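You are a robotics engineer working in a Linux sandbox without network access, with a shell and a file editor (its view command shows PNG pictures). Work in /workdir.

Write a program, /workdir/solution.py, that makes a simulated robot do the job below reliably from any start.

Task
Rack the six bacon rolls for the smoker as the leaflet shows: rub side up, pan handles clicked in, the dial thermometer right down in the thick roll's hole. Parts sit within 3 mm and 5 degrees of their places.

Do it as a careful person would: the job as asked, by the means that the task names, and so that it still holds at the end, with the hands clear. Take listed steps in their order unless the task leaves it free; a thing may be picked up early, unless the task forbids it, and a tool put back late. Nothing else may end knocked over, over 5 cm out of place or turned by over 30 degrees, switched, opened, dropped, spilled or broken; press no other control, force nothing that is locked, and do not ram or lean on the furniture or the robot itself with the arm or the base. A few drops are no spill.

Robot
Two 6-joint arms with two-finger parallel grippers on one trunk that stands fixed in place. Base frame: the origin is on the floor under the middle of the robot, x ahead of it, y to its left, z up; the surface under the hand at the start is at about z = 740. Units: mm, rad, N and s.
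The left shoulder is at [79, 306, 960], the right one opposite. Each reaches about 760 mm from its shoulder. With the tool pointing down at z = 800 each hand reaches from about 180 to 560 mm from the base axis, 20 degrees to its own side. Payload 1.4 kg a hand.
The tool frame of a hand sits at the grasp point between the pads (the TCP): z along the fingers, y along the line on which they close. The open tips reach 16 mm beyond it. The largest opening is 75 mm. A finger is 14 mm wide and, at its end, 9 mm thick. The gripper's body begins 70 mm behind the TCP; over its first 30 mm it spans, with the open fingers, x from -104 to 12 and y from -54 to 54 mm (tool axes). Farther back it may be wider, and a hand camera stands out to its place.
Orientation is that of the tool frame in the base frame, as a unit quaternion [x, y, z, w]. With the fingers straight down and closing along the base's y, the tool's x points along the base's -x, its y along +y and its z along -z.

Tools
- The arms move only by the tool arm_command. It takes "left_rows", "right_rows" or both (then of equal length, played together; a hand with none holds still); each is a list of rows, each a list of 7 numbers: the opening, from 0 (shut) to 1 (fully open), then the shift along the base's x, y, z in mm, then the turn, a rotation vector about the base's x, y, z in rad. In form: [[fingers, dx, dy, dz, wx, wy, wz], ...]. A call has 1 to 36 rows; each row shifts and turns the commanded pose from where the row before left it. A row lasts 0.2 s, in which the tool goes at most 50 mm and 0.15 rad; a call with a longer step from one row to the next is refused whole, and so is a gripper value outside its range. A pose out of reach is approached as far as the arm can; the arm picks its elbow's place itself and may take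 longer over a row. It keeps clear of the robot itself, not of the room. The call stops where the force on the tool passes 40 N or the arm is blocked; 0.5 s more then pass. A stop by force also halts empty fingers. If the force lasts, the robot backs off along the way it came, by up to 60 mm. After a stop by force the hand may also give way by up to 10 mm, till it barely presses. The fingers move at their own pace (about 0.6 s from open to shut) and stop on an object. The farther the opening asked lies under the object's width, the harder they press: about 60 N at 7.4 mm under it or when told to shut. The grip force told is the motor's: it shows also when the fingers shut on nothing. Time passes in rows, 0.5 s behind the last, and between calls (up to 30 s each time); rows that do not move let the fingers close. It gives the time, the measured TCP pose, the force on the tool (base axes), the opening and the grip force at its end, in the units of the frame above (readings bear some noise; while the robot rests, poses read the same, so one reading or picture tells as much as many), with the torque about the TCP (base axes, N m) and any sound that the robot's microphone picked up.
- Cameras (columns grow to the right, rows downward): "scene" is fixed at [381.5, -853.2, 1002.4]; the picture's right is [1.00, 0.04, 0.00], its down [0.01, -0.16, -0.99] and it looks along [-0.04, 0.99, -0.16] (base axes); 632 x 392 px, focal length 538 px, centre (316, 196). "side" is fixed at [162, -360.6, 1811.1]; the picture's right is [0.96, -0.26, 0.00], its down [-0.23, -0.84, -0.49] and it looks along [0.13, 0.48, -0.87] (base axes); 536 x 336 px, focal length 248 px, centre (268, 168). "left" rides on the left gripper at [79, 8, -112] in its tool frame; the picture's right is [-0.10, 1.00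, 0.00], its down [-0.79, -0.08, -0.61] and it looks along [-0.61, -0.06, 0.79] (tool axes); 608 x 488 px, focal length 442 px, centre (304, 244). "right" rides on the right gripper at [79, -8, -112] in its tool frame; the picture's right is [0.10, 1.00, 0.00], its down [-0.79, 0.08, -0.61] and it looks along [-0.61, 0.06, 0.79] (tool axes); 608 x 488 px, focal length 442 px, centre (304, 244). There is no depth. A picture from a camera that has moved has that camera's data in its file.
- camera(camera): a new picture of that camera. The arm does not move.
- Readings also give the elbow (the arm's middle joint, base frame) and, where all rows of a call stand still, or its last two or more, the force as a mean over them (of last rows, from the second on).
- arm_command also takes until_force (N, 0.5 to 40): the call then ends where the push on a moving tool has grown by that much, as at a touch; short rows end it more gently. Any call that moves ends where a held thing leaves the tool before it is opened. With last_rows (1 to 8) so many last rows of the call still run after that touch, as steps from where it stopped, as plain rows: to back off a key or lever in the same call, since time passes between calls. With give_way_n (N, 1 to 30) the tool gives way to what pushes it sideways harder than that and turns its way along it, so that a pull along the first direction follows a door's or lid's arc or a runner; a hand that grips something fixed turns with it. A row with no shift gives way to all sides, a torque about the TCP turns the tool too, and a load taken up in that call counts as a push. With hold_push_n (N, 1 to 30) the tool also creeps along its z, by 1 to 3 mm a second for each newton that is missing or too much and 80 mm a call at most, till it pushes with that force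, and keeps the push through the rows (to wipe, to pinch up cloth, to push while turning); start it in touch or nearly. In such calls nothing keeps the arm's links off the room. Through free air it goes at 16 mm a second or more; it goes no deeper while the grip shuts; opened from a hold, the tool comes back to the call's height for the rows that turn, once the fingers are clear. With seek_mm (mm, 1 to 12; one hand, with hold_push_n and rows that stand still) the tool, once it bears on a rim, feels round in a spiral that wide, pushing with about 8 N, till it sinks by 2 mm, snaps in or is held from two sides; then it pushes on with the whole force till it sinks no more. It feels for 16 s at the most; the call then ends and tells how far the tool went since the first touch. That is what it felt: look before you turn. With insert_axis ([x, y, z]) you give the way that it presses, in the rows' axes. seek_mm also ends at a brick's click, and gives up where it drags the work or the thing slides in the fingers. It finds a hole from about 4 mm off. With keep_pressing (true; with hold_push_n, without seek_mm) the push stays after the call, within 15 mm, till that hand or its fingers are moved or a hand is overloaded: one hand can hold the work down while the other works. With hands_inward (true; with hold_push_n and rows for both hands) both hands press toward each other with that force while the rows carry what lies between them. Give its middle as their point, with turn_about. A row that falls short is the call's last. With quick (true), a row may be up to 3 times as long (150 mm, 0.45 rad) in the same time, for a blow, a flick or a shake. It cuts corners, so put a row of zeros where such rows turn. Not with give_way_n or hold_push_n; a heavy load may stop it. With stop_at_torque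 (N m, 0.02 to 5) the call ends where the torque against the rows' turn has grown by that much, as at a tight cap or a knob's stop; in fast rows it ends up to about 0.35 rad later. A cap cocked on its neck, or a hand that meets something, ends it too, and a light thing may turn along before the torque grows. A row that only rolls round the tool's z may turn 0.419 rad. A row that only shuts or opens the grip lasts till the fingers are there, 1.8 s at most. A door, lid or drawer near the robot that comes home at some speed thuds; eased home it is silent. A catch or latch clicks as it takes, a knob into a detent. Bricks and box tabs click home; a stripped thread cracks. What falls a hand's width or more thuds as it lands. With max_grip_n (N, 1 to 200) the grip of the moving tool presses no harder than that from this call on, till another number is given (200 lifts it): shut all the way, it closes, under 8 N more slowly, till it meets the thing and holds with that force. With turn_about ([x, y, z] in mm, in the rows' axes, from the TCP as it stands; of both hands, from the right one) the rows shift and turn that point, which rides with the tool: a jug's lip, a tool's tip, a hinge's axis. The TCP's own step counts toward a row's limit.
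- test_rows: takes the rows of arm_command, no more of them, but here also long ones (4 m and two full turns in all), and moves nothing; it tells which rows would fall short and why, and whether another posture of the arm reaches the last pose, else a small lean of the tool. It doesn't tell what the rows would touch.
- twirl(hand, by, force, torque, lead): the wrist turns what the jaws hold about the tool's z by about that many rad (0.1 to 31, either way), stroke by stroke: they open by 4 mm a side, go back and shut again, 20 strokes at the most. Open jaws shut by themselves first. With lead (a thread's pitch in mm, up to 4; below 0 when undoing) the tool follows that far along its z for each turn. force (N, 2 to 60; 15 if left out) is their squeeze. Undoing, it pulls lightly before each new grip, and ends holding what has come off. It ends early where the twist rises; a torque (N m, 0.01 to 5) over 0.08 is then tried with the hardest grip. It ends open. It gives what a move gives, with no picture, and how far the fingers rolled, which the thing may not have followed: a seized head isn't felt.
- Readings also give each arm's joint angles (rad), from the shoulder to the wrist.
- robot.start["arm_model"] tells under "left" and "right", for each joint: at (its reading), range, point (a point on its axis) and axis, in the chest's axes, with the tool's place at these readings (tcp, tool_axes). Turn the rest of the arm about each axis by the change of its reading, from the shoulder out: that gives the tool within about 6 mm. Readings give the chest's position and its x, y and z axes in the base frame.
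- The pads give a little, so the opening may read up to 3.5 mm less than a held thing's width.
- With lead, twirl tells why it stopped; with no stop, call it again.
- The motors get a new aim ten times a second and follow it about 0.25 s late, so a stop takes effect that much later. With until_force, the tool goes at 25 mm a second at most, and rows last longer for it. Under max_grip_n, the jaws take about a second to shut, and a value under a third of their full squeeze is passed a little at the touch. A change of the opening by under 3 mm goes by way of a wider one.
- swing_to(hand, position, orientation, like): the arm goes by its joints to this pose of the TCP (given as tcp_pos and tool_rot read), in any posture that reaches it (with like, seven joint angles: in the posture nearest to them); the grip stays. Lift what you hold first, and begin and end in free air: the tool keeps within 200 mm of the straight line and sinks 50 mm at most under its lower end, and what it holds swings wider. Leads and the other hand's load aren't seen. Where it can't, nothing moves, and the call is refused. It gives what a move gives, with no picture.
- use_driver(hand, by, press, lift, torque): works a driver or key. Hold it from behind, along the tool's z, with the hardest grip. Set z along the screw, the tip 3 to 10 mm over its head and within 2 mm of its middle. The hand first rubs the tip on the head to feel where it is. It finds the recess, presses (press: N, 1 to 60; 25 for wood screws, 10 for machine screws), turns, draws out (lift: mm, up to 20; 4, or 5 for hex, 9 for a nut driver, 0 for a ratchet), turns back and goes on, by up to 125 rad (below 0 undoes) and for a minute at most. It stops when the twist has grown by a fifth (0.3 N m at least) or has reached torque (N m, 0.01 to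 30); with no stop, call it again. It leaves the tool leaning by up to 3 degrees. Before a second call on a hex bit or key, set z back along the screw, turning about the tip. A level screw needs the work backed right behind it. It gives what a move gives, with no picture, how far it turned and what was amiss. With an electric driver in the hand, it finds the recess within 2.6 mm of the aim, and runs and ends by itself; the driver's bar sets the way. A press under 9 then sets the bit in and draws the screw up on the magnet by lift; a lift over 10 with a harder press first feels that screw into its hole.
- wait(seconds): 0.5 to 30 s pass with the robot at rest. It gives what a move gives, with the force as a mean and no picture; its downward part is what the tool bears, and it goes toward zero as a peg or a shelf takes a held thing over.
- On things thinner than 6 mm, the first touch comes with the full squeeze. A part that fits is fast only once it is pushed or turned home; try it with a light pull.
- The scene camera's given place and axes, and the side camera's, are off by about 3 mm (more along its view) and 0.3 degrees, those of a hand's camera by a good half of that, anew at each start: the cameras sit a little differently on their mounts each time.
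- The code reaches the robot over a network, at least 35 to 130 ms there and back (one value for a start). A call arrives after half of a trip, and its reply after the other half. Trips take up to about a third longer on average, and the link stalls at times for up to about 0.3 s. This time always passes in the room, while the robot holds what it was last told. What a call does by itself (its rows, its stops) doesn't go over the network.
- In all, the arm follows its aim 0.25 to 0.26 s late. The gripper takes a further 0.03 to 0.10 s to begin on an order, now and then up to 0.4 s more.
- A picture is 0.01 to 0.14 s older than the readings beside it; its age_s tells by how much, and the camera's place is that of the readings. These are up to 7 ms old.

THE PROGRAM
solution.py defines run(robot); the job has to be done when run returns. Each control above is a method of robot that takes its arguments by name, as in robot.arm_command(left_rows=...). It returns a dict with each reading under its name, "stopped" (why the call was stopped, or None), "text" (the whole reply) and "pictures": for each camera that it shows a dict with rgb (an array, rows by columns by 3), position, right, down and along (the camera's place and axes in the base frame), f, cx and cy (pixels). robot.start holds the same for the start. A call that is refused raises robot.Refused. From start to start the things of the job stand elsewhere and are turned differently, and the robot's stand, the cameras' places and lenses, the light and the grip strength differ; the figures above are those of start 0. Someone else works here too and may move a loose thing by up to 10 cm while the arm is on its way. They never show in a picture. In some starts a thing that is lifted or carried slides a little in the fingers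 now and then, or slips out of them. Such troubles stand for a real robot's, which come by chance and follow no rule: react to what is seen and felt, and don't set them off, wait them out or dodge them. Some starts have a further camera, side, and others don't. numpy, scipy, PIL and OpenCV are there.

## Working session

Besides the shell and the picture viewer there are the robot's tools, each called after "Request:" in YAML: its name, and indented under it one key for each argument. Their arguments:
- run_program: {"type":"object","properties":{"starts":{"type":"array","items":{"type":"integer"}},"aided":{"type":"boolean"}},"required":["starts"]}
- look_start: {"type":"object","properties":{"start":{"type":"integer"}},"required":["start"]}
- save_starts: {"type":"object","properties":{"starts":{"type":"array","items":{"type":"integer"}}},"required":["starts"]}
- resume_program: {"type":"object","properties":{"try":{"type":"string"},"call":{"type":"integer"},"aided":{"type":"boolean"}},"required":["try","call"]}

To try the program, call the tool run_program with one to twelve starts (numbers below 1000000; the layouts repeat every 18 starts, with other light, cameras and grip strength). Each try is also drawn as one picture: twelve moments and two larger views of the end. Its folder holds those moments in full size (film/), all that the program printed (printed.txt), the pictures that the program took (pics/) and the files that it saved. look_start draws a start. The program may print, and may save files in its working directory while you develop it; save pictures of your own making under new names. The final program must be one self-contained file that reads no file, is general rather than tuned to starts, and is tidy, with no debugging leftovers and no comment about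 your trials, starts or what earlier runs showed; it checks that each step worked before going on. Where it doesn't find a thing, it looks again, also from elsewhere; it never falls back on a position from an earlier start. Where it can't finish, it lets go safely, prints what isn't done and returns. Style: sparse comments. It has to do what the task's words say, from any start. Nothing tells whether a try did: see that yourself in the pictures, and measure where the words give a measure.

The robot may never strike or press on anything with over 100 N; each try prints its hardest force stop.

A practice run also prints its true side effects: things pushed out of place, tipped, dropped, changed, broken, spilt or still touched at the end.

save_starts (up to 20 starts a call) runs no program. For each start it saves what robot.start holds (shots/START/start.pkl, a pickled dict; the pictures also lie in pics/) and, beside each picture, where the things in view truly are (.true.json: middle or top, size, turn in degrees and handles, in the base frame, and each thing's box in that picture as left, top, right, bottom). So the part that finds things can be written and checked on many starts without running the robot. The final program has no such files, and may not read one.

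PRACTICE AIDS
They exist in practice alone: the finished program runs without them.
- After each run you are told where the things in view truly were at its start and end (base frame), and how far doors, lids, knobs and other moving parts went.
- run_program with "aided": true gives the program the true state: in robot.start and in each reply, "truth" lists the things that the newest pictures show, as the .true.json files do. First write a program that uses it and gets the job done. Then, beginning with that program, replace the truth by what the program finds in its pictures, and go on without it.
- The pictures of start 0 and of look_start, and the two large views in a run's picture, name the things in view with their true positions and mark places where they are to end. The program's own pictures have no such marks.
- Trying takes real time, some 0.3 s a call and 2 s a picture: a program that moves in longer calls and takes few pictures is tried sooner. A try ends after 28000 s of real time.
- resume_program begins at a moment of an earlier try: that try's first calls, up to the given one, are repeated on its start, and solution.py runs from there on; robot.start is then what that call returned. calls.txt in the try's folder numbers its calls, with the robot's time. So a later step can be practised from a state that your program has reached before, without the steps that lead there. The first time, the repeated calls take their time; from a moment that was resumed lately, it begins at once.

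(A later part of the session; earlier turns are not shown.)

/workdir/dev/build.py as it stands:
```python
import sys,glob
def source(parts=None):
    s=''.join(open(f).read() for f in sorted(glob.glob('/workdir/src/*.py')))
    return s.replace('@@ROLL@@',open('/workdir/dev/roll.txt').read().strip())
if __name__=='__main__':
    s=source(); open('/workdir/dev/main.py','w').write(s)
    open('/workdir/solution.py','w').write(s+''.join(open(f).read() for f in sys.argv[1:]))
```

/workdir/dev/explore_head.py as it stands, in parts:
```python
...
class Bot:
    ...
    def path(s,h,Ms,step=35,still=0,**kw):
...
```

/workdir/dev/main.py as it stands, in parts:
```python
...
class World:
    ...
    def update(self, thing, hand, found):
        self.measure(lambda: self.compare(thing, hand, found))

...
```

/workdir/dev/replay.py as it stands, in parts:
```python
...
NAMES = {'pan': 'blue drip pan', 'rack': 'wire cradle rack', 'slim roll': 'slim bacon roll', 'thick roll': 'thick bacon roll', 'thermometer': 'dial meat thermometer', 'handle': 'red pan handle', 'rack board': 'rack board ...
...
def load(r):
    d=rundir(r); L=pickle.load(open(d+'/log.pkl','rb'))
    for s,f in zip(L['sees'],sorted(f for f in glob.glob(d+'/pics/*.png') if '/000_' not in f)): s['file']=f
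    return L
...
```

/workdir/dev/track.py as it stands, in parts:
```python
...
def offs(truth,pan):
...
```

Request:
run_program:
  starts: [8,10,13,14,15,16,17]
  aided: true

```text
start 8: the program ran to its end; ended at 752 s after 369 calls; force stops 0; side effects: none; picture: runs/026_start8/film.png
truly, at the start (base frame, mm): blue drip pan middle [465.0, -8.0, 755.0], turned -90.0 degrees; wire cradle rack middle [367.0, -349.0, 763.0], turned -88.0 degrees; wire cradle rack middle [504.0, -344.0, 763.0], turned -88.0 degrees; slim bacon roll middle [349.0, 398.0, 768.0], turned -94.0 degrees; slim bacon roll middle [355.0, 301.0, 768.0], turned -93.0 degrees; slim bacon roll middle [358.0, 219.0, 768.0], turned -89.0 degrees; slim bacon roll middle [492.0, 218.0, 768.0], turned -92.0 degrees; slim bacon roll middle [494.0, 297.0, 768.0], turned -87.0 degrees; thick bacon roll middle [538.0, 448.0, 769.0], turned -31.0 degrees; dial meat thermometer middle [592.0, 210.0, 798.0], turned -90.0 degrees; red pan handle middle [598.0, -267.0, 795.0], turned 2.0 degrees; red pan handle middle [603.0, -416.0, 795.0], turned 2.0 degrees; white meat board middle [457.0, 300.0, 780.0], turned -90.0 degrees
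truly, at the end (base frame, mm): blue drip pan middle [465.0, -8.0, 755.0], turned -90.0 degrees; wire cradle rack middle [404.0, -7.0, 757.0], turned -90.0 degrees; wire cradle rack middle [524.0, -8.0, 757.0], turned 90.0 degrees; slim bacon roll middle [525.0, 71.0, 776.0], turned -90.0 degrees; slim bacon roll middle [524.0, -8.0, 776.0], turned -90.0 degrees; slim bacon roll middle [404.0, 70.0, 776.0], turned -90.0 degrees; slim bacon roll middle [405.0, -85.0, 776.0], turned -90.0 degrees; slim bacon roll middle [525.0, -85.0, 776.0], turned -89.0 degrees; thick bacon roll middle [405.0, -6.0, 781.0], turned -90.0 degrees; dial meat thermometer middle [404.0, -5.0, 810.0], turned -65.0 degrees; red pan handle middle [465.0, -147.0, 789.0], turned 90.0 degrees; red pan handle middle [465.0, 131.0, 789.0], turned 90.0 degrees; rack board middle [464.0, -346.0, 758.0], turned -88.0 degrees; white meat board middle [458.0, 300.0, 780.0], turned -90.0 degrees; smoker lid middle [61.0, 799.0, 872.0], turned to -0.0 degrees (shut 0.0, open 102.0)
truly, parts that move: smoker lid turns from 0 (shut) to 102 (open) degrees: -0 at the start, -0 to -0 on the way, -0 at the end; smoker chimney cap turns from 0 (shut) to 100 (open) degrees: 100 at the start, 100 to 100 on the way, 100 at the end; brown takeout box right inner wall turns from 90 (shut) to 0 (open) degrees: 0 at the start, 0 to 0 on the way, 0 at the end
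far rack: the rack is gone
near left roll: the slim roll has moved
thermometer: the thermometer has moved

start 10: the program ran to its end; ended at 592 s after 341 calls; force stops 0; side effects: none; picture: runs/026_start10/film.png
truly, at the start (base frame, mm): blue drip pan middle [365.0, 42.0, 755.0], turned -90.0 degrees; wire cradle rack middle [272.0, -282.0, 763.0], turned -87.0 degrees; wire cradle rack middle [410.0, -275.0, 763.0], turned -87.0 degrees; slim bacon roll middle [272.0, 446.0, 768.0], turned -91.0 degrees; slim bacon roll middle [266.0, 365.0, 768.0], turned -96.0 degrees; slim bacon roll middle [264.0, 283.0, 768.0], turned -92.0 degrees; slim bacon roll middle [397.0, 274.0, 768.0], turned -95.0 degrees; slim bacon roll middle [404.0, 353.0, 768.0], turned -90.0 degrees; thick bacon roll middle [441.0, 513.0, 763.0], turned -107.0 degrees; dial meat thermometer middle [497.0, 261.0, 798.0], turned -93.0 degrees; red pan handle middle [502.0, -196.0, 795.0], turned 3.0 degrees; red pan handle middle [509.0, -346.0, 795.0], turned 3.0 degrees; rack board middle [370.0, -277.0, 758.0], turned -87.0 degrees; white meat board middle [367.0, 358.0, 780.0], turned -93.0 degrees
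truly, at the end (base frame, mm): blue drip pan middle [365.0, 42.0, 755.0], turned -90.0 degrees; wire cradle rack middle [426.0, 42.0, 757.0], turned -90.0 degrees; wire cradle rack middle [306.0, 42.0, 757.0], turned -90.0 degrees; slim bacon roll middle [305.0, 120.0, 776.0], turned -90.0 degrees; slim bacon roll middle [425.0, 43.0, 776.0], turned -90.0 degrees; slim bacon roll middle [305.0, -36.0, 776.0], turned -89.0 degrees; slim bacon roll middle [426.0, 119.0, 776.0], turned -90.0 degrees; slim bacon roll middle [426.0, -35.0, 776.0], turned -90.0 degrees; thick bacon roll middle [306.0, 43.0, 781.0], turned -90.0 degrees; dial meat thermometer middle [304.0, 44.0, 810.0], turned 40.0 degrees; red pan handle middle [365.0, 181.0, 789.0], turned 90.0 degrees; red pan handle middle [365.0, -97.0, 789.0], turned -91.0 degrees; white meat board middle [367.0, 358.0, 780.0], turned -93.0 degrees; rack board middle [370.0, -277.0, 758.0], turned -87.0 degrees
near right roll: it does not sit right
near left roll: the slim roll has moved

start 13: the program ran to its end; ended at 708 s after 372 calls; force stops 0; side effects: none; picture: runs/026_start13/film.png
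truly, at the start (base frame, mm): blue drip pan middle [415.0, -58.0, 755.0], turned -90.0 degrees; wire cradle rack middle [323.0, -377.0, 763.0], turned -89.0 degrees; wire cradle rack middle [461.0, -375.0, 763.0], turned -89.0 degrees; slim bacon roll middle [345.0, 360.0, 768.0], turned -34.0 degrees; slim bacon roll middle [322.0, 266.0, 768.0], turned -94.0 degrees; slim bacon roll middle [324.0, 184.0, 768.0], turned -90.0 degrees; slim bacon roll middle [458.0, 183.0, 768.0], turned -93.0 degrees; slim bacon roll middle [461.0, 262.0, 768.0], turned -88.0 degrees; thick bacon roll middle [488.0, 369.0, 773.0], turned -101.0 degrees; dial meat thermometer middle [558.0, 174.0, 798.0], turned -91.0 degrees; red pan handle middle [556.0, -299.0, 795.0], turned 1.0 degrees; red pan handle middle [558.0, -449.0, 795.0], turned 1.0 degrees; white meat board middle [424.0, 265.0, 780.0], turned -91.0 degrees; rack board middle [421.0, -376.0, 758.0], turned -89.0 degrees
truly, at the end (base frame, mm): blue drip pan middle [415.0, -58.0, 755.0], turned -90.0 degrees; wire cradle rack middle [475.0, -59.0, 757.0], turned -90.0 degrees; wire cradle rack middle [354.0, -58.0, 757.0], turned -90.0 degrees; slim bacon roll middle [476.0, -137.0, 776.0], turned -90.0 degrees; slim bacon roll middle [476.0, 20.0, 776.0], turned -90.0 degrees; slim bacon roll middle [355.0, -135.0, 776.0], turned -90.0 degrees; slim bacon roll middle [476.0, -58.0, 776.0], turned -90.0 degrees; slim bacon roll middle [354.0, 19.0, 776.0], turned -90.0 degrees; thick bacon roll middle [354.0, -58.0, 781.0], turned -90.0 degrees; dial meat thermometer middle [353.0, -59.0, 810.0], turned 164.0 degrees; red pan handle middle [415.0, -197.0, 789.0], turned -90.0 degrees; red pan handle middle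 [415.0, 81.0, 789.0], turned 90.0 degrees; rack board middle [421.0, -376.0, 758.0], turned -89.0 degrees; white meat board middle [424.0, 265.0, 780.0], turned -91.0 degrees; smoker lid middle [11.0, 749.0, 872.0], turned to -0.0 degrees (shut 0.0, open 102.0)
truly, parts that move: smoker lid turns from 0 (shut) to 102 (open) degrees: -0 at the start, -0 to -0 on the way, -0 at the end; smoker chimney cap turns from 0 (shut) to 100 (open) degrees: 100 at the start, 100 to 100 on the way, 100 at the end; brown takeout box right front ear turns from 90 (shut) to 0 (open) degrees: -0 at the start, -0 to -0 on the way, -0 at the end; brown takeout box front wall turns from 90 (shut) to 0 (open) degrees: 0 at the start, 0 to 0 on the way, 0 at the end; brown takeout box right outer wall turns from 90 (shut) to 0 (open) degrees: 0 at the start, 0 to 0 on the way, 0 at the end; brown takeout box left inner wall turns from 90 (shut) to 0 (open) degrees: 0 at the start, 0 to 0 on the way, 0 at the end; brown takeout box left front ear turns from 90 (shut) to 0 (open) degrees: -0 at the start, -0 to -0 on the way, -0 at the end; brown takeout box left outer wall turns from 90 (shut) to 0 (open) degrees: 0 at the start, 0 to 0 on the way, 0 at the end
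far rack: it does not sit right
near right roll: the slim roll has moved
thick roll: it does not sit right

start 14: the program ran to its end; ended at 468 s after 278 calls; force stops 0; side effects: none; picture: runs/026_start14/film.png
truly, at the start (base frame, mm): blue drip pan middle [465.0, 42.0, 755.0], turned -90.0 degrees; wire cradle rack middle [372.0, -270.0, 763.0], turned -89.0 degrees; wire cradle rack middle [510.0, -266.0, 763.0], turned -89.0 degrees; slim bacon roll middle [341.0, 449.0, 768.0], turned 79.0 degrees; slim bacon roll middle [368.0, 363.0, 768.0], turned -95.0 degrees; slim bacon roll middle [368.0, 281.0, 768.0], turned -91.0 degrees; slim bacon roll middle [502.0, 276.0, 768.0], turned -94.0 degrees; slim bacon roll middle [507.0, 355.0, 768.0], turned -89.0 degrees; thick bacon roll middle [540.0, 522.0, 767.0], turned -57.0 degrees; dial meat thermometer middle [602.0, 265.0, 798.0], turned -92.0 degrees; red pan handle middle [604.0, -189.0, 795.0], turned 1.0 degrees; red pan handle middle [608.0, -339.0, 795.0], turned 1.0 degrees; white meat board middle [470.0, 359.0, 780.0], turned -92.0 degrees; rack board middle [470.0, -267.0, 758.0], turned -89.0 degrees
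truly, at the end (base frame, mm): blue drip pan middle [465.0, 42.0, 755.0], turned -90.0 degrees; wire cradle rack middle [404.0, 43.0, 757.0], turned -90.0 degrees; wire cradle rack middle [525.0, 38.0, 757.0], turned -90.0 degrees; slim bacon roll middle [404.0, 120.0, 776.0], turned -90.0 degrees; slim bacon roll middle [524.0, 39.0, 776.0], turned -91.0 degrees; slim bacon roll middle [405.0, -36.0, 776.0], turned -90.0 degrees; slim bacon roll middle [472.0, 418.0, 768.0], turned -137.0 degrees; slim bacon roll middle [395.0, 361.0, 768.0], turned -137.0 degrees; thick bacon roll middle [540.0, 522.0, 767.0], turned -57.0 degrees; dial meat thermometer middle [602.0, 265.0, 798.0], turned -92.0 degrees; red pan handle middle [604.0, -189.0, 795.0], turned 1.0 degrees; red pan handle middle [608.0, -339.0, 795.0], turned 1.0 degrees; white meat board middle [470.0, 359.0, 780.0], turned -92.0 degrees; rack board middle [470.0, -267.0, 758.0], turned -89.0 degrees
near right roll: the slim roll has moved
near left roll: the slim roll slipped out
far rack: it is out of place
far middle roll: it is out of place
Stopped: found no way to take the rack. Not done: far rack, far right roll, far middle roll, far left roll, thick roll, thermometer, left handle, right handle

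start 15: the program ran to its end; ended at 511 s after 238 calls; force stops 0; side effects: none; picture: runs/026_start15/film.png
truly, at the start (base frame, mm): blue drip pan middle [415.0, -8.0, 755.0], turned -90.0 degrees; wire cradle rack middle [320.0, -324.0, 763.0], turned -91.0 degrees; wire cradle rack middle [458.0, -328.0, 763.0], turned -91.0 degrees; slim bacon roll middle [361.0, 416.0, 768.0], turned 19.0 degrees; slim bacon roll middle [316.0, 317.0, 768.0], turned -98.0 degrees; slim bacon roll middle [312.0, 235.0, 768.0], turned -94.0 degrees; slim bacon roll middle [446.0, 224.0, 768.0], turned -97.0 degrees; slim bacon roll middle [454.0, 302.0, 768.0], turned -92.0 degrees; thick bacon roll middle [502.0, 415.0, 773.0], turned 132.0 degrees; dial meat thermometer middle [552.0, 178.0, 765.0], turned 86.0 degrees; red pan handle middle [556.0, -255.0, 795.0], turned -1.0 degrees; red pan handle middle [552.0, -405.0, 795.0], turned -1.0 degrees; rack board middle [418.0, -327.0, 758.0], turned -91.0 degrees; white meat board middle [418.0, 308.0, 780.0], turned -95.0 degrees
truly, at the end (base frame, mm): blue drip pan middle [415.0, -8.0, 755.0], turned -90.0 degrees; wire cradle rack middle [355.0, -8.0, 757.0], turned 90.0 degrees; wire cradle rack middle [476.0, -9.0, 757.0], turned -90.0 degrees; slim bacon roll middle [475.0, -87.0, 776.0], turned -90.0 degrees; slim bacon roll middle [476.0, 70.0, 776.0], turned -90.0 degrees; slim bacon roll middle [355.0, -85.0, 776.0], turned -90.0 degrees; slim bacon roll middle [475.0, -9.0, 776.0], turned -90.0 degrees; slim bacon roll middle [355.0, 70.0, 776.0], turned -91.0 degrees; thick bacon roll middle [355.0, -9.0, 781.0], turned -90.0 degrees; dial meat thermometer middle [566.0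, 190.0, 765.0], turned 64.0 degrees; red pan handle middle [556.0, -255.0, 795.0], turned -1.0 degrees; red pan handle middle [552.0, -405.0, 795.0], turned -1.0 degrees; rack board middle [418.0, -327.0, 758.0], turned -91.0 degrees; white meat board middle [435.0, 313.0, 780.0], turned -91.0 degrees
truly, parts that move: brown takeout box right inner wall turns from 90 (shut) to 0 (open) degrees: 0 at the start, 0 to 0 on the way, 0 at the end; brown takeout box front wall turns from 90 (shut) to 0 (open) degrees: 0 at the start, 0 to 0 on the way, 0 at the end; brown takeout box right front ear turns from 90 (shut) to 0 (open) degrees: -0 at the start, -0 to -0 on the way, -0 at the end; brown takeout box left front ear turns from 90 (shut) to 0 (open) degrees: -0 at the start, -0 to -0 on the way, -0 at the end
thermometer: the hand does not get there
thermometer: the thermometer has moved
Stopped: found no way to take the thermometer. Not done: thermometer, left handle, right handle

start 16: the program ran to its end; ended at 507 s after 96 calls; force stops 0; side effects: none; picture: runs/026_start16/film.png
truly, at the start (base frame, mm): blue drip pan middle [515.0, 92.0, 755.0], turned -90.0 degrees; wire cradle rack middle [415.0, -264.0, 763.0], turned -89.0 degrees; wire cradle rack middle [553.0, -262.0, 763.0], turned -89.0 degrees; slim bacon roll middle [397.0, 522.0, 767.0], turned 160.0 degrees; slim bacon roll middle [413.0, 392.0, 768.0], turned -90.0 degrees; slim bacon roll middle [420.0, 311.0, 768.0], turned -86.0 degrees; slim bacon roll middle [554.0, 317.0, 768.0], turned -89.0 degrees; slim bacon roll middle [552.0, 396.0, 768.0], turned -84.0 degrees; thick bacon roll middle [619.0, 575.0, 767.0], turned -103.0 degrees; dial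 meat thermometer middle [654.0, 314.0, 798.0], turned -87.0 degrees; red pan handle middle [647.0, -185.0, 795.0], turned 1.0 degrees; red pan handle middle [650.0, -335.0, 795.0], turned 1.0 degrees; white meat board middle [515.0, 397.0, 780.0], turned -87.0 degrees; rack board middle [513.0, -262.0, 758.0], turned -89.0 degrees
truly, at the end (base frame, mm): blue drip pan middle [515.0, 92.0, 755.0], turned -90.0 degrees; wire cradle rack middle [415.0, -264.0, 763.0], turned -89.0 degrees; wire cradle rack middle [553.0, -262.0, 763.0], turned -89.0 degrees; slim bacon roll middle [397.0, 522.0, 767.0], turned 160.0 degrees; slim bacon roll middle [413.0, 392.0, 768.0], turned -90.0 degrees; slim bacon roll middle [420.0, 311.0, 768.0], turned -86.0 degrees; slim bacon roll middle [554.0, 317.0, 768.0], turned -89.0 degrees; slim bacon roll middle [552.0, 396.0, 768.0], turned -84.0 degrees; thick bacon roll middle [619.0, 575.0, 767.0], turned -103.0 degrees; dial meat thermometer middle [654.0, 314.0, 798.0], turned -87.0 degrees; red pan handle middle [647.0, -185.0, 795.0], turned 1.0 degrees; red pan handle middle [650.0, -335.0, 795.0], turned 1.0 degrees; white meat board middle [515.0, 397.0, 780.0], turned -87.0 degrees; rack board middle [513.0, -262.0, 758.0], turned -89.0 degrees
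truly, parts that move: smoker lid turns from 0 (shut) to 102 (open) degrees: -0 at the start, -0 to -0 on the way, -0 at the end; smoker chimney cap turns from 0 (shut) to 100 (open) degrees: 100 at the start, 100 to 100 on the way, 100 at the end
Stopped: not found: thick roll. Not done: far rack, near rack, far right roll, far middle roll, far left roll, near right roll, near left roll, thick roll, thermometer, left handle, right handle

start 17: the program ran to its end; ended at 505 s after 319 calls; force stops 0; side effects: none; picture: runs/026_start17/film.png
truly, at the start (base frame, mm): blue drip pan middle [415.0, -8.0, 755.0], turned -90.0 degrees; wire cradle rack middle [329.0, -322.0, 763.0], turned -87.0 degrees; wire cradle rack middle [467.0, -315.0, 763.0], turned -87.0 degrees; slim bacon roll middle [359.0, 409.0, 768.0], turned -6.0 degrees; slim bacon roll middle [315.0, 304.0, 768.0], turned -98.0 degrees; slim bacon roll middle [311.0, 222.0, 768.0], turned -94.0 degrees; slim bacon roll middle [445.0, 211.0, 768.0], turned -97.0 degrees; slim bacon roll middle [453.0, 290.0, 768.0], turned -92.0 degrees; thick bacon roll middle [507.0, 400.0, 773.0], turned -166.0 degrees; dial meat thermometer middle [544.0, 195.0, 798.0], turned -95.0 degrees; red pan handle middle [560.0, -236.0, 795.0], turned 3.0 degrees; red pan handle middle [566.0, -386.0, 795.0], turned 3.0 degrees; white meat board middle [417.0, 296.0, 780.0], turned -95.0 degrees; rack board middle [427.0, -317.0, 758.0], turned -87.0 degrees
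truly, at the end (base frame, mm): blue drip pan middle [415.0, -8.0, 755.0], turned -90.0 degrees; wire cradle rack middle [475.0, -9.0, 757.0], turned -90.0 degrees; wire cradle rack middle [355.0, -7.0, 757.0], turned -90.0 degrees; slim bacon roll middle [355.0, 71.0, 776.0], turned -90.0 degrees; slim bacon roll middle [474.0, 71.0, 776.0], turned -90.0 degrees; slim bacon roll middle [354.0, -84.0, 776.0], turned -90.0 degrees; slim bacon roll middle [475.0, -9.0, 776.0], turned -90.0 degrees; slim bacon roll middle [475.0, -87.0, 776.0], turned -90.0 degrees; thick bacon roll middle [355.0, -8.0, 781.0], turned -90.0 degrees; dial meat thermometer middle [354.0, -7.0, 810.0], turned -66.0 degrees; red pan handle middle [415.0, -147.0, 789.0], turned 90.0 degrees; red pan handle middle [415.0, 131.0, 789.0], turned 90.0 degrees; white meat board middle [417.0, 296.0, 780.0], turned -95.0 degrees; rack board middle [427.0, -317.0, 758.0], turned -87.0 degrees
near right roll: the slim roll has moved
right handle: the hand does not get there
```

View /workdir/runs/026_start14/film.png

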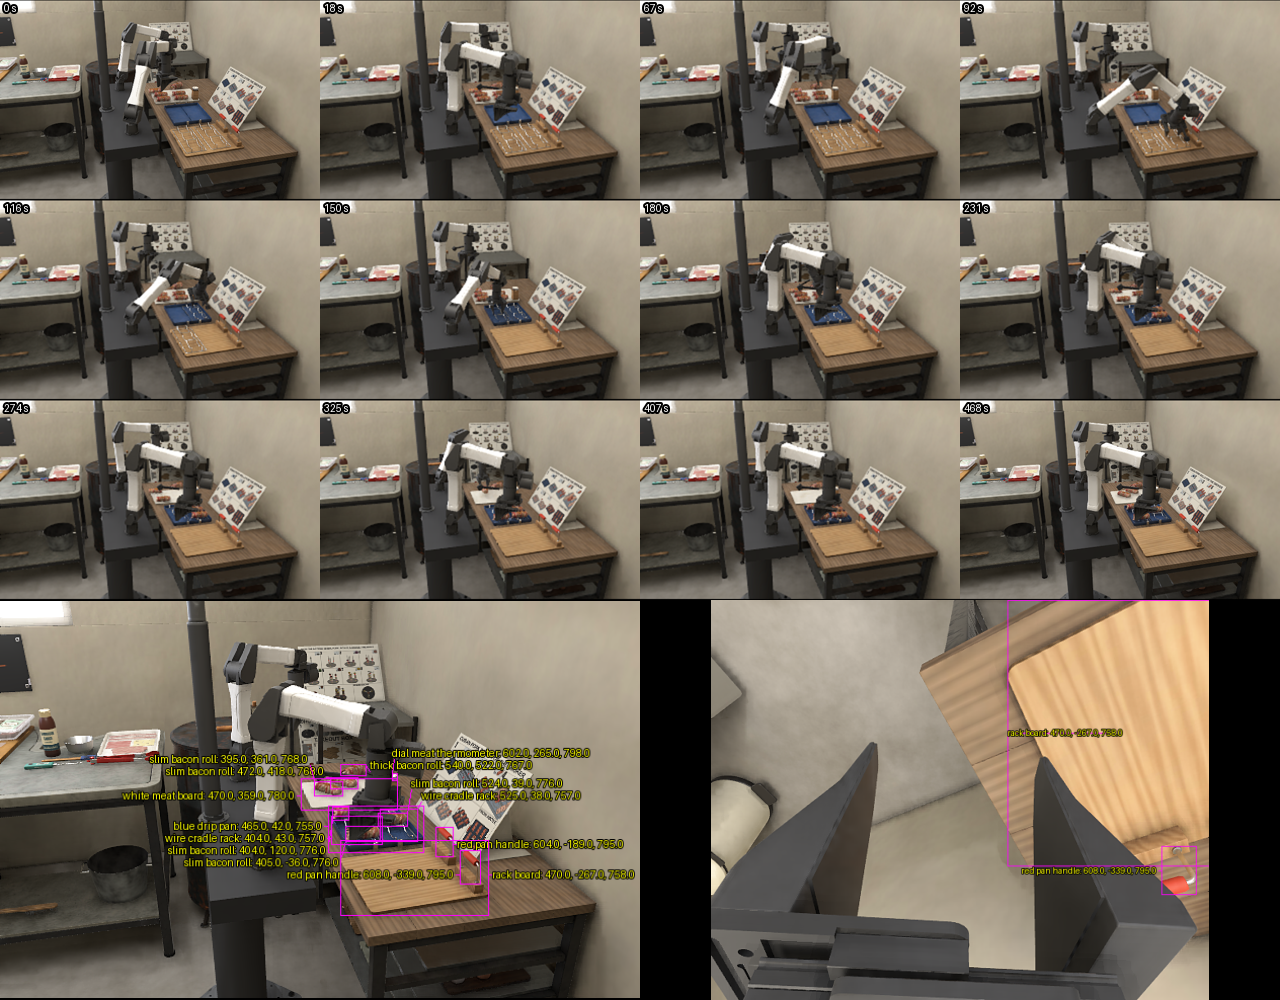

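```bash
cd /workdir && cat dev/seg.sh; grep -n "WORK_ON\|MISHAP\|INSPECT\|PICK\|PUT" runs/026_start14/notes.txt | cut -c1-220
```

```text
#!/bin/bash
# seg.sh RUN FROM TO [width]: notes between call numbers
awk -v a=$2 -v b=$3 '{ if (match($0,/#[0-9]+/)) n=substr($0,RSTART+1,RLENGTH-1)+0; if (n>=a && n<=b) print }' /workdir/runs/$1*/notes.txt | sed 's/ [0-9.]*s / /; s/  */ /g; s/\.0\b//g' | cut -c1-${4:-170}
12:WORK_ON far rack
13:PICK rack0 right w=58 at [ 501.8 -272.6  750.1] z=[-0.01, 0.57, -0.82] y=[-1.0, -0.02, 0.0]
18:PUT rack0 w=56.8 final=True at [521.9  37.7 743.9] z=[0.01, 0.57, -0.82] intool [ 7.3  0.3 21.4]
30:WORK_ON near rack
33:PICK rack1 right w=58 at [ 369.7 -271.9  750.2] z=[-0.0, 0.09, -1.0] y=[-1.0, -0.02, 0.0]
38:PUT rack1 w=56.7 final=True at [403.   39.5 744.1] z=[0.0, 0.09, -1.0] intool [ 1.6  0.1 20.9]
47:INSPECT far rack
50:WORK_ON far right roll
51:PICK slim0 left w=43 at [503.4 271.6 768.9] z=[0.5, -0.05, -0.87] y=[0.08, 1.0, -0.01]
56:PUT slim0 w=42.1 final=True at [525.1 -41.5 775.9] z=[0.49, -0.0, -0.87] intool [ 0.4 -0.1  8.8]
64:WORK_ON far middle roll
65:PICK slim2 left w=43 at [372.5 359.7 766.6] z=[0.42, 0.03, -0.91] y=[0.12, 0.99, 0.09]
70:PUT slim2 w=42.0 final=True at [526.4  34.4 775.9] z=[0.39, 0.08, -0.92] intool [-0.1  0.5  8.5]
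80:WORK_ON far left roll
81:PICK slim4 left w=43 at [513.4 349.2 767.9] z=[0.25, 0.12, -0.96] y=[-0.01, 0.99, 0.12]
89:PUT slim4 w=41.7 final=True at [528.3 111.5 775.8] z=[0.25, 0.11, -0.96] intool [-0.6 -0.3  8.1]
98:WORK_ON near right roll
99:PICK slim1 left w=43 at [515.9 349.9 764.9] z=[0.12, -0.0, -0.99] y=[-0.01, 1.0, -0.0]
104:MISHAP the slim roll has moved
106:WORK_ON near right roll
107:PICK slim1 left w=43 at [374.5 275.7 766.9] z=[0.12, -0.0, -0.99] y=[0.03, 1.0, 0.0]
112:PUT slim1 w=42.1 final=True at [407.1 -41.5 776.2] z=[0.12, -0.0, -0.99] intool [-0.7 -0.6  8.5]
120:WORK_ON near left roll
121:PICK slim3 left w=43 at [350.3 443.5 768.7] z=[-0.02, 0.01, -1.0] y=[0.19, 0.98, 0.0]
126:PUT slim3 w=42.1 final=False at [403.2 355.8 768.5] z=[0.03, 0.0, -1.0] intool [ 0.5 -0.9 10. ]
137:WORK_ON near left roll
138:PICK slim3 left w=43 at [402.8 356.2 770.7] z=[-0.12, -0.0, -0.99] y=[0.99, -0.05, -0.12]
143:PUT slim3 w=41.9 final=True at [410.3 113.6 776.1] z=[-0.01, -0.12, -0.99] intool [-0.  -0.4  8.9]
145:MISHAP the slim roll slipped out
148:WORK_ON near left roll
151:PICK slim3 left w=43 at [405.9 254.6 764. ] z=[0.23, -0.28, -0.93] y=[0.73, 0.68, -0.02]
156:PUT slim3 w=42.5 final=True at [413.3 112.6 776. ] z=[0.38, -0.01, -0.93] intool [-0.  -0.4  8.9]
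164:INSPECT far right roll
171:WORK_ON far rack
172:PICK slim4 left w=43 at [537.6 110.5 775.7] z=[0.25, 0.12, -0.96] y=[0.01, 0.99, 0.13]
177:PUT slim4 w=41.9 final=False at [409.6 355.2 768.5] z=[0.26, -0.11, -0.96] intool [-0.4 -0.2  7.8]
185:WORK_ON far rack
186:PICK slim0 left w=43 at [535.5 -46.3 775.9] z=[0.48, -0.01, -0.87] y=[0.02, 1.0, 0.0]
191:PUT slim0 w=42.3 final=False at [488.1 411.8 768.5] z=[0.34, -0.37, -0.87] intool [ 0.9 -0.3  9.2]
200:WORK_ON far rack
```

```bash
cd /workdir && dev/seg.sh 026_start14 20 75 200; echo ......; sed -n 164,205p runs/026_start14/notes.txt | cut -c1-260; python dev/track.py 026_start14 | head -40
```

```text
 #21 r pan 0.87/0.7, slim0 0.83/1, thick 0.76/0.4 (-0.6,3,-0.2;1,-1), meatB 0.94/0.5, ther 0.91/0.8
 #23 r pan 0.82/0.2, rack0 0.96/0.9 (1.8,0.1,0.4;1,0), rack1 0.98/0.7 (1.6,-0.2,0.3;1,0), handle0 0.82/1 (4,2.6,-2.5;1,0), rackB 0.94/0.5*
 #25 r rack0 0.96/0.7 (1.6,0.4,0.5;1,0), rack1 0.96/0.6 (1.6,0.1,0.4;1,0), rackB 0.97/0.5, handle1 0.86/0.9 (3.4,0.4,-1.6;1,0)
WORK_ON far rack
PICK rack0 right w=58 at [ 501.8 -272.6 750.1] z=[-0.01, 0.57, -0.82] y=[-1, -0.02, 0]
 #27 r pan 0.68/0.7, slim0!! 0.62/1**, slim2!! 0.47/1**, meatB 0.94/0.2, ther 0.67/0.5, rack0 0.90/0.7 (1.4,0.6,-0;1,0), rack1 0.90/0.4 (1.5,0.5,0.3;1,0), handle0 0.90/0.2 (2.1,2.2,-1.8;1,0), rackB 0.
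 #29 r pan!! 0.65/0.5**, slim0!! 0.58/1**, slim2!! 0.38/1**, meatB 0.75/0.2, rack0 0.82/0.7 (1.4,0.8,-0.1;1,0), rack1 0.85/0.3 (1.5,0.7,0.3;1,0), rackB 0.94/0.2
 #31 r pan 0.65/0.4, slim0!! 0.53/0.9**, slim2!! 0.27/1**, rack0 0.79/0.7 (1.5,0.9,-0;1,0), rack1 0.82/0.2 (1.5,0.7,0.3;1,0)
 #34 r pan 0.68/0.5, slim0!! 0.56/1**, slim3!! 0.54/0.8**, rack0 0.75/0.6 (1.7,1.1,-0.8;1,0), rack1 0.83/0.3, handle0 0.91/0.4 (1.4,1.9,-1.3;1,0), rackB 0.92/0.2
PUT rack0 w=56.8 final=True at [521.9 37.7 743.9] z=[0.01, 0.57, -0.82] intool [ 7.3 0.3 21.4]
 #36 r pan 0.76/0.3, slim0!! 0.37/0.9**, thick 0.64/0.6 (-1,2.4,1;1,-2), rack0 0.78/0.6 (1.7,0.1,-3;0,-0)
 m#37 [-0.6 -1.1 20.8 -0.2 0.5 0.2] F [-2.2, -1.3, -1.7]
 m#38 [-0.3 -0. 21.4 -0.2 0.1 0.2] F [-1.5, -0.6, -1.4]
 m#39 [-1.3 0.1 21.4 0. -0. -0.1] F [2.3, 1.2, -1.2]
 m#40 [ 1.5 0.4 24.3 0. -0.1 0. ] F [-3.4, -1.3, -1.1]
 m#41 [-0.3 -0.7 22.4 -0.2 0.3 -0. ] F [0.1, -0.1, -1]
 #42 r pan 0.73/0.3, thick 0.66/0.4 (-1,2.4,1;1,-2), slim4!! 0.58/0.5*, rack0 0.79/0.6 (1.3,1.1,-1.7;-0,-1)
 m#43 [-0.4 -0.6 2.3 0.1 -0. 0.1] F [-2.1, -1.2, -0.7]
 #44 r pan 0.81/0.3, thick 0.66/0.3 (-1.2,2.3,1.2;1,-2), slim4!! 0.53/0.9**, rack0 0.84/0.6 (1.1,0.9,-1.9;-0,-1)
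 #47 r pan 0.71/0.3, thick 0.64/0.6 (-1,2.5,0.9;1,-2), slim4!! 0.61/0.6**, meatB 0.97/0.3, ther 0.66/0.2, rack0 0.88/0.7*
 => off [ 0.1 -1.7 -0.1 0.4 0.3 -0.1]
WORK_ON near rack
LOCATE slim0
 #50 l pan 0.95/0.3, slim3 0.82/0.7, slim4 0.86/0.6, meatB 0.96/0.6, ther 0.90/0.8, rack0 0.95/0.4, slim0 0.88/1* (1.4,0.6,-1.4;-0,2), slim2 0.87/1* (1,0.6,-1.4;-2,3)
PICK rack1 right w=58 at [ 369.7 -271.9 750.2] z=[-0, 0.09, -1] y=[-1, -0.02, 0]
 #53 r pan 0.79/0.1, rack1 0.94/0.6 (1.4,0.3,0.4;1,0)
 #55 r rack1 0.92/0.6 (1.4,0.4,0.4;1,0)
 #57 r rack1 0.91/0.5 (1.4,0.4,0.4;1,0)
 #60 r pan 0.88/0, rack1 0.89/0.4 (1.9,-0.7,-0.3;1,0)
PUT rack1 w=56.7 final=True at [403. 39.5 744.1] z=[0, 0.09, -1] intool [ 1.6 0.1 20.9]
 #62 r pan 0.86/0.2, rack0 0.90/0.2, rack1 0.88/0.4 (0.5,-1.2,1;0,-1)
 m#63 [ 0.7 -0. 22.6 -0. 0.1 0. ] F [-0.4, -0.1, -0.9]
 #64 r pan 0.94/0.1, rack0 0.89/0.2, rack1 0.89/0.4 (1.4,-0.1,0.5;-0,-1)
 m#65 [ 0.1 0.9 1.2 0.1 -0. -0. ] F [1.3, 1.4, 1.1]
 m#66 [ 0.6 0.4 1.2 0.1 -0. -0. ] F [2.1, 1.7, 0.3]
 #67 r pan 0.99/0, rack1 0.88/0.4 (1,-0.2,1.1;-0,-1)
 #70 r pan 0.94/0.2, rack0 0.92/0.3, rack1 0.95/0.6 (0.9,-1.6,1.8;-0,0)
 => off [ 0.1 -0.1 0.2 0.3 0.4 -0.1]
INSPECT far rack
 #73 l pan 0.95/0.6, rack0 0.95/0.9, rack1 0.97/0.8, handle0 0.84/0.8, rackB 0.98/0.3
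......
INSPECT far right roll
 #224 l 0.4s pan 0.87/0.6, slim0 0.90/0.5, slim1 0.81/1.0, slim2 0.86/1.0, slim3 0.89/0.7, slim4 0.89/0.6, meatB 1.00/0.3, rack0 0.96/0.4, rack1 0.95/0.5, handle1 0.80/0.3
 #227 r 0.4s pan 0.94/0.6, slim0 0.88/0.9, slim1 0.85/0.9, slim2 0.82/1.0, slim3 0.84/0.9, slim4 0.80/1.0, meatB 0.92/0.5, ther 0.94/0.8, rack0 0.98/0.3, rack1 0.98/0.5, handle0 0.90/0.2
 #229 r 0.4s pan 0.93/0.4, slim0 0.85/0.6, slim1 0.86/0.3, slim2 0.89/1.0, slim3 0.85/0.5, slim4 0.82/0.6, meatB 0.96/0.2, ther 0.98/0.3, rack0 0.92/0.4, rack1 0.92/0.2, handle0 0.88/0.4
 #231 r 0.4s pan 0.90/0.3, slim0 0.81/1.0, slim1 0.78/0.9, slim2 0.80/1.0, slim3 0.79/0.8, slim4 0.81/1.0, meatB 0.98/0.7, ther 0.92/0.8, rack0 0.94/0.2, rack1 0.97/0.4
 #233 r 0.5s pan 0.90/0.2, slim0 0.85/0.8, slim2 0.83/1.0, slim3 0.82/0.7, slim4 0.79/0.8, rack0 0.89/0.3, rack1 0.99/0.2
 #235 r 0.4s pan 0.95/0.5, slim0 0.86/0.8, slim2 0.90/1.0, slim3 0.89/0.4, slim4 0.84/0.8, meatB 0.96/0.3, ther 0.92/0.8, rack0 0.92/0.4, handle0 0.87/0.4
WORK_ON far rack
PICK slim4 left w=43 at [537.6 110.5 775.7] z=[0.25, 0.12, -0.96] y=[0.01, 0.99, 0.13]
 #238 l 0.3s pan 0.91/0.2, slim2 0.92/0.9, slim4 0.92/0.9, meatB 0.96/0.2, ther 0.91/0.3, rack0 0.92/0.3
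 #241 l 0.3s pan 0.92/0.2, slim2 0.89/0.6, slim4 0.90/1.0, meatB 0.99/0.2, rack0 0.86/0.1
 #243 l 0.3s pan 0.86/0.2, slim2 0.88/0.4, slim4 0.89/1.0, rack0 0.85/0.1
 #247 l 0.3s pan 0.84/0.2, slim2 0.92/0.6, slim4 0.89/1.0 (0.4,0.4,-0.1;0,1), meatB 0.99/0.2, rack0 0.90/0.1
PUT slim4 w=41.9 final=False at [409.6 355.2 768.5] z=[0.26, -0.11, -0.96] intool [-0.4 -0.2  7.8]
 #249 l 0.2s pan 0.81/0.1, slim3 0.76/0.3, slim4 0.90/1.0 (-0.2,1.1,0.4;0,-1)
     m#250 [ 0.4 -0.9  8.5 -0.3  0.1 -0. ] F [0.7, 0.2, -1.1]
 #251 l 0.1s slim4 0.90/1.0 (-0.5,1.0,-0.0;-0,0)
     m#252 [ 0.8 -0.4  2.   0.1 -0.  -0.2] F [0.3, -0.5, -1.3]
 #253 l 0.2s slim4 0.89/1.0 (-0.4,-0.0,0.7;-0,0)
 #256 l 0.2s pan 0.76/0.3, slim4 0.92/0.9 (-1.2,1.7,2.0;-0,0), meatB 1.00/0.2
  => off [-1.  -0.2  1.3 -0.3  0.1 -0.1]
WORK_ON far rack
PICK slim0 left w=43 at [535.5 -46.3 775.9] z=[0.48, -0.01, -0.87] y=[0.02, 1.0, 0.0]
 #258 l 0.2s pan 0.93/0.2, slim0 0.87/0.9, slim2 0.84/0.8, rack0 0.83/0.3, handle0 0.85/0.6
 #260 l 0.3s pan 0.87/0.2, slim0 0.82/0.8, slim2 0.79/0.8, rack0 0.80/0.1
 #262 l 0.2s pan 0.78/0.2, slim0 0.81/0.7, slim2 0.75/0.5
 #265 l 0.3s pan 0.85/0.2, slim0 0.79/1.0 (-0.4,-0.3,0.7;0,0), slim2 0.83/0.7, rack0 0.75/0.1, handle0 0.87/0.3
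PUT slim0 w=42.3 final=False at [488.1 411.8 768.5] z=[0.34, -0.37, -0.87] intool [ 0.9 -0.3  9.2]
 #267 l 0.4s slim0 0.83/1.0 (-0.6,2.0,1.2;0,-0), slim2 0.73/0.3, slim3 0.68/0.4, slim4 0.87/0.4 (-1.1,1.7,1.7;-0,0), meatB 0.98/0.2, ther 0.72/0.6** (-5.7,2.2,-1.3;0,7), rack0 0.87/0.1
     m#268 [ 0.4 -1.3 10.1  0.  -0.2 -0.3] F [0.6, 0.9, -0.8]
     m#269 [ 0.3 -0.5  9.6  0.  -0.2 -0.3] F [-0.4, -0.7, -0.7]
 #270 l 0.4s slim0 0.84/1.0 (-0.8,0.6,1.5;-0,0), thick 0.79/0.3 (-0.6,1.8,0.8;0,-1), slim4 0.84/0.4 (-1.0,1.7,1.7;-0,0), meatB 0.94/0.2
     m#271 [ 0.1 -0.5  2.1 -0.2 -0.1 -0.3] F [-0.3, 0.5, -1.1]
 #272 l 0.4s slim0 0.82/1.0 (-0.9,1.2,1.1;-0,0), thick 0.78/0.3 (-0.6,1.8,0.8;0,-1), slim4 0.80/0.3 (-1.0,1.6,1.7;-0,0), meatB 0.96/0.2
 #275 l 0.4s pan 0.69/0.2, slim0 0.88/1.0 (-1.1,2.8,2.3;-0,0), slim1 0.75/0.3, slim3 0.71/0.5, thick 0.88/0.4 (-0.4,2.0,0.6;0,-1), slim4 0.86/0.7 (-0.9,1.5,1.6;-0,0), meatB 0.98/0.5, ther 0.66/0.6 (-5.4,1.9,-1.1;0,7)
  => off [-1.6  0.1  1.4 -0.5  0.  -0.1]
WORK_ON far rack
BACK_OFF 
026_start14 #47 fr(-0,-1;0) #67 nr(-1,1;0) #96 fr(-0,-4;0) #96 frr(-0,-2;0) #116 fmr(-1,-3;-1) #137 flr(1,-1;0) #162 nrr(0,1;0/5) #165 nrr(0,0;0) #219 nlr(-1,0;0)
```

```bash
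cd /workdir && dev/seg.sh 026_start14 86 100 230; cat tmp/calls.py; python tmp/calls.py 026_start14 88 97; cat dev/track.py; python dev/track.py 026_start8 026_start10 026_start13 026_start15 026_start17
```

```text
 #87 l pan 0.78/0.2, slim0 0.84/1 (0.4,-0.5,1.2;-1,-1), slim4 0.88/0.4, ther 0.87/0.3
PUT slim0 w=42.1 final=True at [525.1 -41.5 775.9] z=[0.49, -0, -0.87] intool [ 0.4 -0.1 8.8]
 #89 l pan 0.90/0.2, slim0 0.80/1 (-0.3,0.5,0.2;-0,-0), rack0 0.79/0.3, handle0 0.82/0.4
 m#90 [-0.6 0.5 7.7 0.1 0.2 0. ] F [0.4, -0.4, -0.7]
 #91 l pan 0.87/0.2, slim0 0.78/1 (0.1,0.1,0.5;-0,-1), rack0 0.83/0.3
 m#92 [-0.3 0.2 2.1 0.1 0.2 -0.1] F [-0.2, 1.2, -1.5]
 #93 l pan 0.86/0.2, slim0 0.81/1 (-0.4,0.4,0.4;-0,-1), rack0 0.82/0.3
 #96 l pan 0.93/0.2, slim0 0.86/1 (-1.4,0.3,1.7;0,1), rack0 0.86/0.5*, handle0 0.89/0.4
 => off [-0. -1. 0.3 0.5 0.3 0.1]
WORK_ON far middle roll
PICK slim2 left w=43 at [372.5 359.7 766.6] z=[0.42, 0.03, -0.91] y=[0.12, 0.99, 0.09]
 #98 l pan 0.78/0.2, slim2 0.93/1, slim3 0.92/0.5, thick 0.81/1 (-0.9,2,0.8;0,-1), meatB 0.79/0.4, rack0 0.85/0.2
 #100 l pan 0.98/0, slim2 0.89/1, slim3 0.87/0.5, thick 0.74/0.8 (-0.9,1.9,0.9;0,-1), meatB 0.77/0.3
import sys; sys.path.insert(0,'/workdir/dev')
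from replay import *
L=pickle.load(open(rundir(sys.argv[1])+'/log.pkl','rb'))
for n,name,kw,r in L['calls']:
    if int(sys.argv[2])<=n<=int(sys.argv[3]):
        h='left' if 'left_rows' in kw else 'right'; rows=np.array(kw[h+'_rows'])
        print(n,h[0],len(rows),rows[:,1:4].sum(0).round(1),r[h+'_tcp_pos'],r[h+'_ft_force'],r[h+'_gripper_width'],r['stopped'] or '',r.get('heard') or '')
88 l 20 [  24.5 -311.5   22.9] [520.0, -33.8, 828.7] [0.1, 0.9, -1.3] 42.1  
90 l 7 [  0.3  -0.1 -32.5] [520.0, -33.7, 794.4] [0.4, -0.4, -0.7] 42.1  
92 l 2 [ 0.2 -0.6 -5.9] [520.2, -34.3, 789.3] [-0.2, 1.2, -1.5] 42.1  
94 l 1 [0. 0. 0.] [521.6, -34.5, 788.4] [1.3, -1.5, 0.3] 51.2  
95 l 10 [-30.    0.2  51.9] [492.5, -36.0, 839.8] [-0.6, 0.3, -0.5] 51.2  
97 l 15 [-157.4  394.1   -3.2] [335.3, 358.1, 839.2] [1.5, -0.5, -0.9] 57.2  
"""true offsets of the things in the pan, whenever they change while not held"""
import sys; sys.path.insert(0,'/workdir/dev')
from replay import *
def offs(truth,pan):
    o={}
    for t in truth:
        for sl in SLOTS:
            if NAMES[sl.shape.name]!=t['name'] or sl.shape is THERMOMETER: continue
            e=np.array(t['centre'])-pan-sl.offset[:3,3]-(0,0,MID.get(sl.shape.name,0))
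            if norm(e[:2])<25 and abs(e[2])<1.6:
                per=180 if sl.shape.two_way else 360; o[sl.name]=(round(e[0],1),round(e[1],1),(t['yaw']+90+per/2)%per-per/2,t['tilt'])
    return o
if __name__=='__main__':
  for r in sys.argv[1:]:
    L=pickle.load(open(rundir(r)+'/log.pkl','rb')); last={}; out=[]
    for s in L['sees']:
        for t in s['truth'] or []:
            if t['name']==NAMES['pan']: pan=np.r_[t['centre'][:2],740]
        if 'pan' not in dir(): continue
        held=[h for n,M,h,l in s['post']['things'] if h]
        for k,v in offs(s['truth'],pan).items():
            if k not in last or abs(np.subtract(v,last[k])).max()>1.1:
                out.append(f"#{s['n']} {''.join(w[0] for w in k.split())}({v[0]:.0f},{v[1]:.0f};{v[2]:.0f}"+(f"/{v[3]}" if v[3]>2 else '')+")"); last[k]=v
    print(r,' '.join(out))
026_start8 #83 fr(-1,0;0) #113 nr(-1,1;0) #145 frr(1,1;1) #166 fmr(-0,0;0) #191 flr(-0,1;0) #217 nrr(0,1;0) #245 nlr(-1,0;0) #270 tr(0,2;0) #340 lh(0,0;0) #361 rh(0,0;0)
026_start10 #54 fr(1,-1;0) #74 nr(0,-1;0) #104 frr(1,1;0) #127 fmr(-0,1;0) #146 flr(1,-1;0) #178 nrr(1,2;1) #202 nrr(0,0;1) #227 nlr(0,0;0) #251 tr(1,1;0) #313 lh(0,0;0) #333 rh(0,0;-1)
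026_start13 #92 fr(-0,-1;0) #117 nr(-1,-1;0) #144 frr(-0,-1;0) #164 fmr(1,0;0) #189 flr(1,0;0) #214 nrr(0,1;0) #239 nlr(-1,-1;0) #266 tr(0,-2;-1/3) #269 tr(0,-2;-1) #290 tr(-1,0;0) #342 lh(0,0;0) #364 rh(0,0;0)
026_start15 #46 fr(1,0;0) #66 nr(0,-1;0) #91 frr(-0,0;0) #113 fmr(-0,-1;0) #135 flr(-0,0;0) #153 nrr(0,0;0) #176 nlr(0,0;-1) #219 tr(0,-1;0)
026_start17 #43 fr(-0,-1;0) #58 nr(0,-1;0) #88 frr(1,-1;0) #107 fmr(-0,-1;0) #125 flr(-1,1;0) #150 nrr(-1,0;0) #168 nlr(0,-1;0) #171 nr(0,1;0) #171 nlr(0,1;0) #192 tr(0,0;0) #244 lh(0,0;0) #295 nrr(-1,2;0) #311 rh(0,0;0)
```

```bash
cd /workdir && ls runs/026_start14/pics | sed -n 30,45p; cat dev/replay.py
```

```text
033_right.png
036_right.json
036_right.png
038_right.json
038_right.png
041_right.json
041_right.png
044_right.json
044_right.png
047_right.json
047_right.png
054_right.json
054_right.png
056_right.json
056_right.png
060_right.json
import sys,pickle,glob,os,time; sys.path.insert(0,'/workdir/dev')
import build; open(f'/workdir/tmp/_m{os.getpid()}','w').write(build.source()); os.replace(f'/workdir/tmp/_m{os.getpid()}','/workdir/dev/main.py')
import main; from main import *
from util import mont,draw,vecd
np.set_printoptions(precision=2,suppress=True,linewidth=200)
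SH={s.name:s for s in (PAN,RACK_BOARD,MEAT_BOARD,RACK,HANDLE,THERMOMETER,SLIM,THICK)}
NAMES = {'pan': 'blue drip pan', 'rack': 'wire cradle rack', 'slim roll': 'slim bacon roll', 'thick roll': 'thick bacon roll', 'thermometer': 'dial meat thermometer', 'handle': 'red pan handle', 'rack board': 'rack board', 'meat board': 'white meat board'}
MID = {'pan': 15, 'rack': 13.5, 'thermometer': -40.5, 'handle': -31, 'rack board': 18, 'meat board': 40}
def rundir(r): return glob.glob(f'/workdir/runs/{r}*')[0]
def load(r):
    d=rundir(r); L=pickle.load(open(d+'/log.pkl','rb'))
    for s,f in zip(L['sees'],sorted(f for f in glob.glob(d+'/pics/*.png') if '/000_' not in f)): s['file']=f
    return L
def restore(s):
    if 'extra' not in s:
        n=len(s['things']); i=np.r_[np.arange(54),(54+12*np.arange(n)[:,None]+np.arange(6)).ravel()]; P=np.eye(54+12*n); P[np.ix_(i,i)]=s['P']; s=dict(s,P=P,extra=[(np.zeros(6),0,0)]*n)
    w=World(); w.error={h:e.copy() for h,e in s['error'].items()}; w.P=s['P'].astype(float); w.joints=dict(s['joints']); w.fences=list(s['fences'])
    w.things=[Thing(SH[n],M.copy(),*(54+12*i+np.arange(12).reshape(2,6)),*s['extra'][i][:2],holder=h,lost=l) for i,(n,M,h,l) in enumerate(s['things'])]; return w
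def data(s): return dict(s['data'],rgb=np.ascontiguousarray(cv2.imread(s['file'])[...,::-1]))
def pic(s): return Picture(data(s),s['hand'],s['width'])
def readq(s):
    d=s['data']; u,_,v=np.linalg.svd(np.c_[d['right'],d['down'],d['along']]); return backward(s['hand'],pose(u@v,d['position'])@inv(s.get('mount',CAMERA[s['hand']])))
NOB=(np.zeros((0,4,4)),np.zeros((0,3)))
def paint(im,p,shape,M,blockers=NOB,col=(0,255,0),sc=1):
    v=View(p,shape,M,blockers,6)
    if v.empty: return
    X=apply(M,v.edges[:,:3]); uv=p.project(X); al=unit(p.project(apply(M,v.edges[:,:3]+v.edges[:,3:6]*.1))-uv); n=al[:,::-1]*(1,-1); w=v.edges[:,15]*p.f/X[:,2]
    for k in range(len(uv)):
        for s in ((-1,1) if w[k]>0 else (0,)): draw(im,np.array([uv[k]+s*w[k]*n[k]+u*al[k]*1.5 for u in (-1,1)]),col,sc)
def overlay(s,w=None,sc=1):
    w=w or restore(s['post']); p=pic(s); im=cv2.imread(s['file']); im=cv2.resize(im,None,fx=sc,fy=sc,interpolation=cv2.INTER_CUBIC)
    for t in w.things:
        M=w.in_camera(t,s['hand'])[0]
        if not t.lost and p.shows(apply(M,t.shape.hull)).any(): paint(im,p,t.shape,M,w.blockers(s['hand'],t),(0,255,255) if t.holder else (0,255,0),sc)
    return im
def byn(L,n): return next(s for s in L['sees'] if s['n']==n)
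if __name__=='__main__':
    ims=[];lab=[];sc=float(os.environ.get('SC',.8)); raw=os.environ.get('RAW')
    for a in sys.argv[1:]:
        r,ns=a.split(':'); L=load(r)
        for n in ns.split(','): s=byn(L,int(n)); ims.append(cv2.imread(s['file'])[:410] if raw else overlay(s)[:410]); lab.append(r+':'+n)
    mont(ims,min(len(ims),int(os.environ.get('C',3))),sc=sc,labels=lab)
```

```bash
cd /workdir && RAW=1 SC=1 C=2 python dev/replay.py 026_start14:93,96 && echo ok
```

```text
ok
```

View /workdir/tmp/m.png

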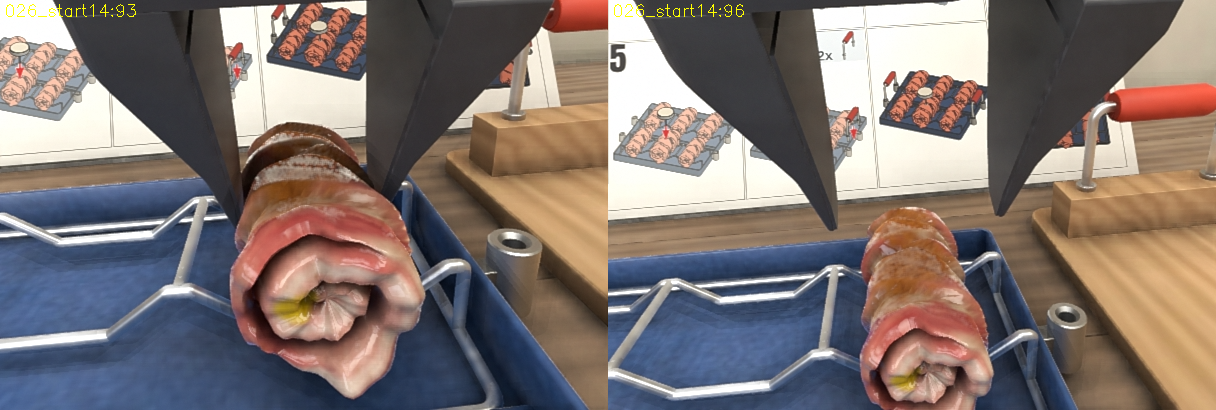

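```bash
cd /workdir && cat > tmp/t20.py <<'E'
import sys; sys.path.insert(0,'/workdir/dev')
from replay import *
from track import offs
for d in sorted(glob.glob('runs/0[12]*_start*')):
    if not os.path.exists(d+'/log.pkl') or d<'runs/015': continue
    L=pickle.load(open(d+'/log.pkl','rb')); last={}; out=[]; pan=None; prev=None
    for s in L['sees']:
        for t in s['truth'] or []:
            if t['name']==NAMES['pan']: pan=np.r_[t['centre'][:2],740]
        if pan is None or not s['truth']: continue
        o=offs(s['truth'],pan)
        for k in ('far rack','near rack'):
            if k in o:
                if k in last and abs(np.subtract(o[k][:2],last[k][:2])).max()>1.1:
                    out.append(f"#{s['n']} {k[0]} {last[k][:2]}->{o[k][:2]} "+' '.join(f"{''.join(w[0] for w in kk.split())}{o[kk][:2]}" for kk in o if kk not in last))
        last.update(o)
    if out: print(d[5:], ' | '.join(out).replace('np.float64','').replace('.0',''))
E
python tmp/t20.py
```

```text
017_start13 #93 n ((-1.6), (-1))->((0.4), (-1))  | #351 n ((0.4), (1))->((1.4), (-2)) 
017_start7 #338 n ((0.4), (-1))->((-1.6), (-1)) 
019_start3 #188 n ((-0.6), (1))->((-0.6), (-1)) 
019_start9 #175 n ((0.4), (1))->((0.4), (-1))  | #250 n ((0.4), (-1))->((0.4), (3)) 
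020_start7 #185 f ((-0.4), (0))->((0.6), (-4)) 
024_start5 #173 n ((0.4), (-1))->((0.4), (-4))  | #375 n ((1.4), (-3))->((-0.6), (1)) 
026_start14 #96 f ((-0.4), (-1))->((-0.4), (-4)) frr((-0.4), (-2))
026_start17 #171 n ((0.4), (-1))->((0.4), (1)) 
```

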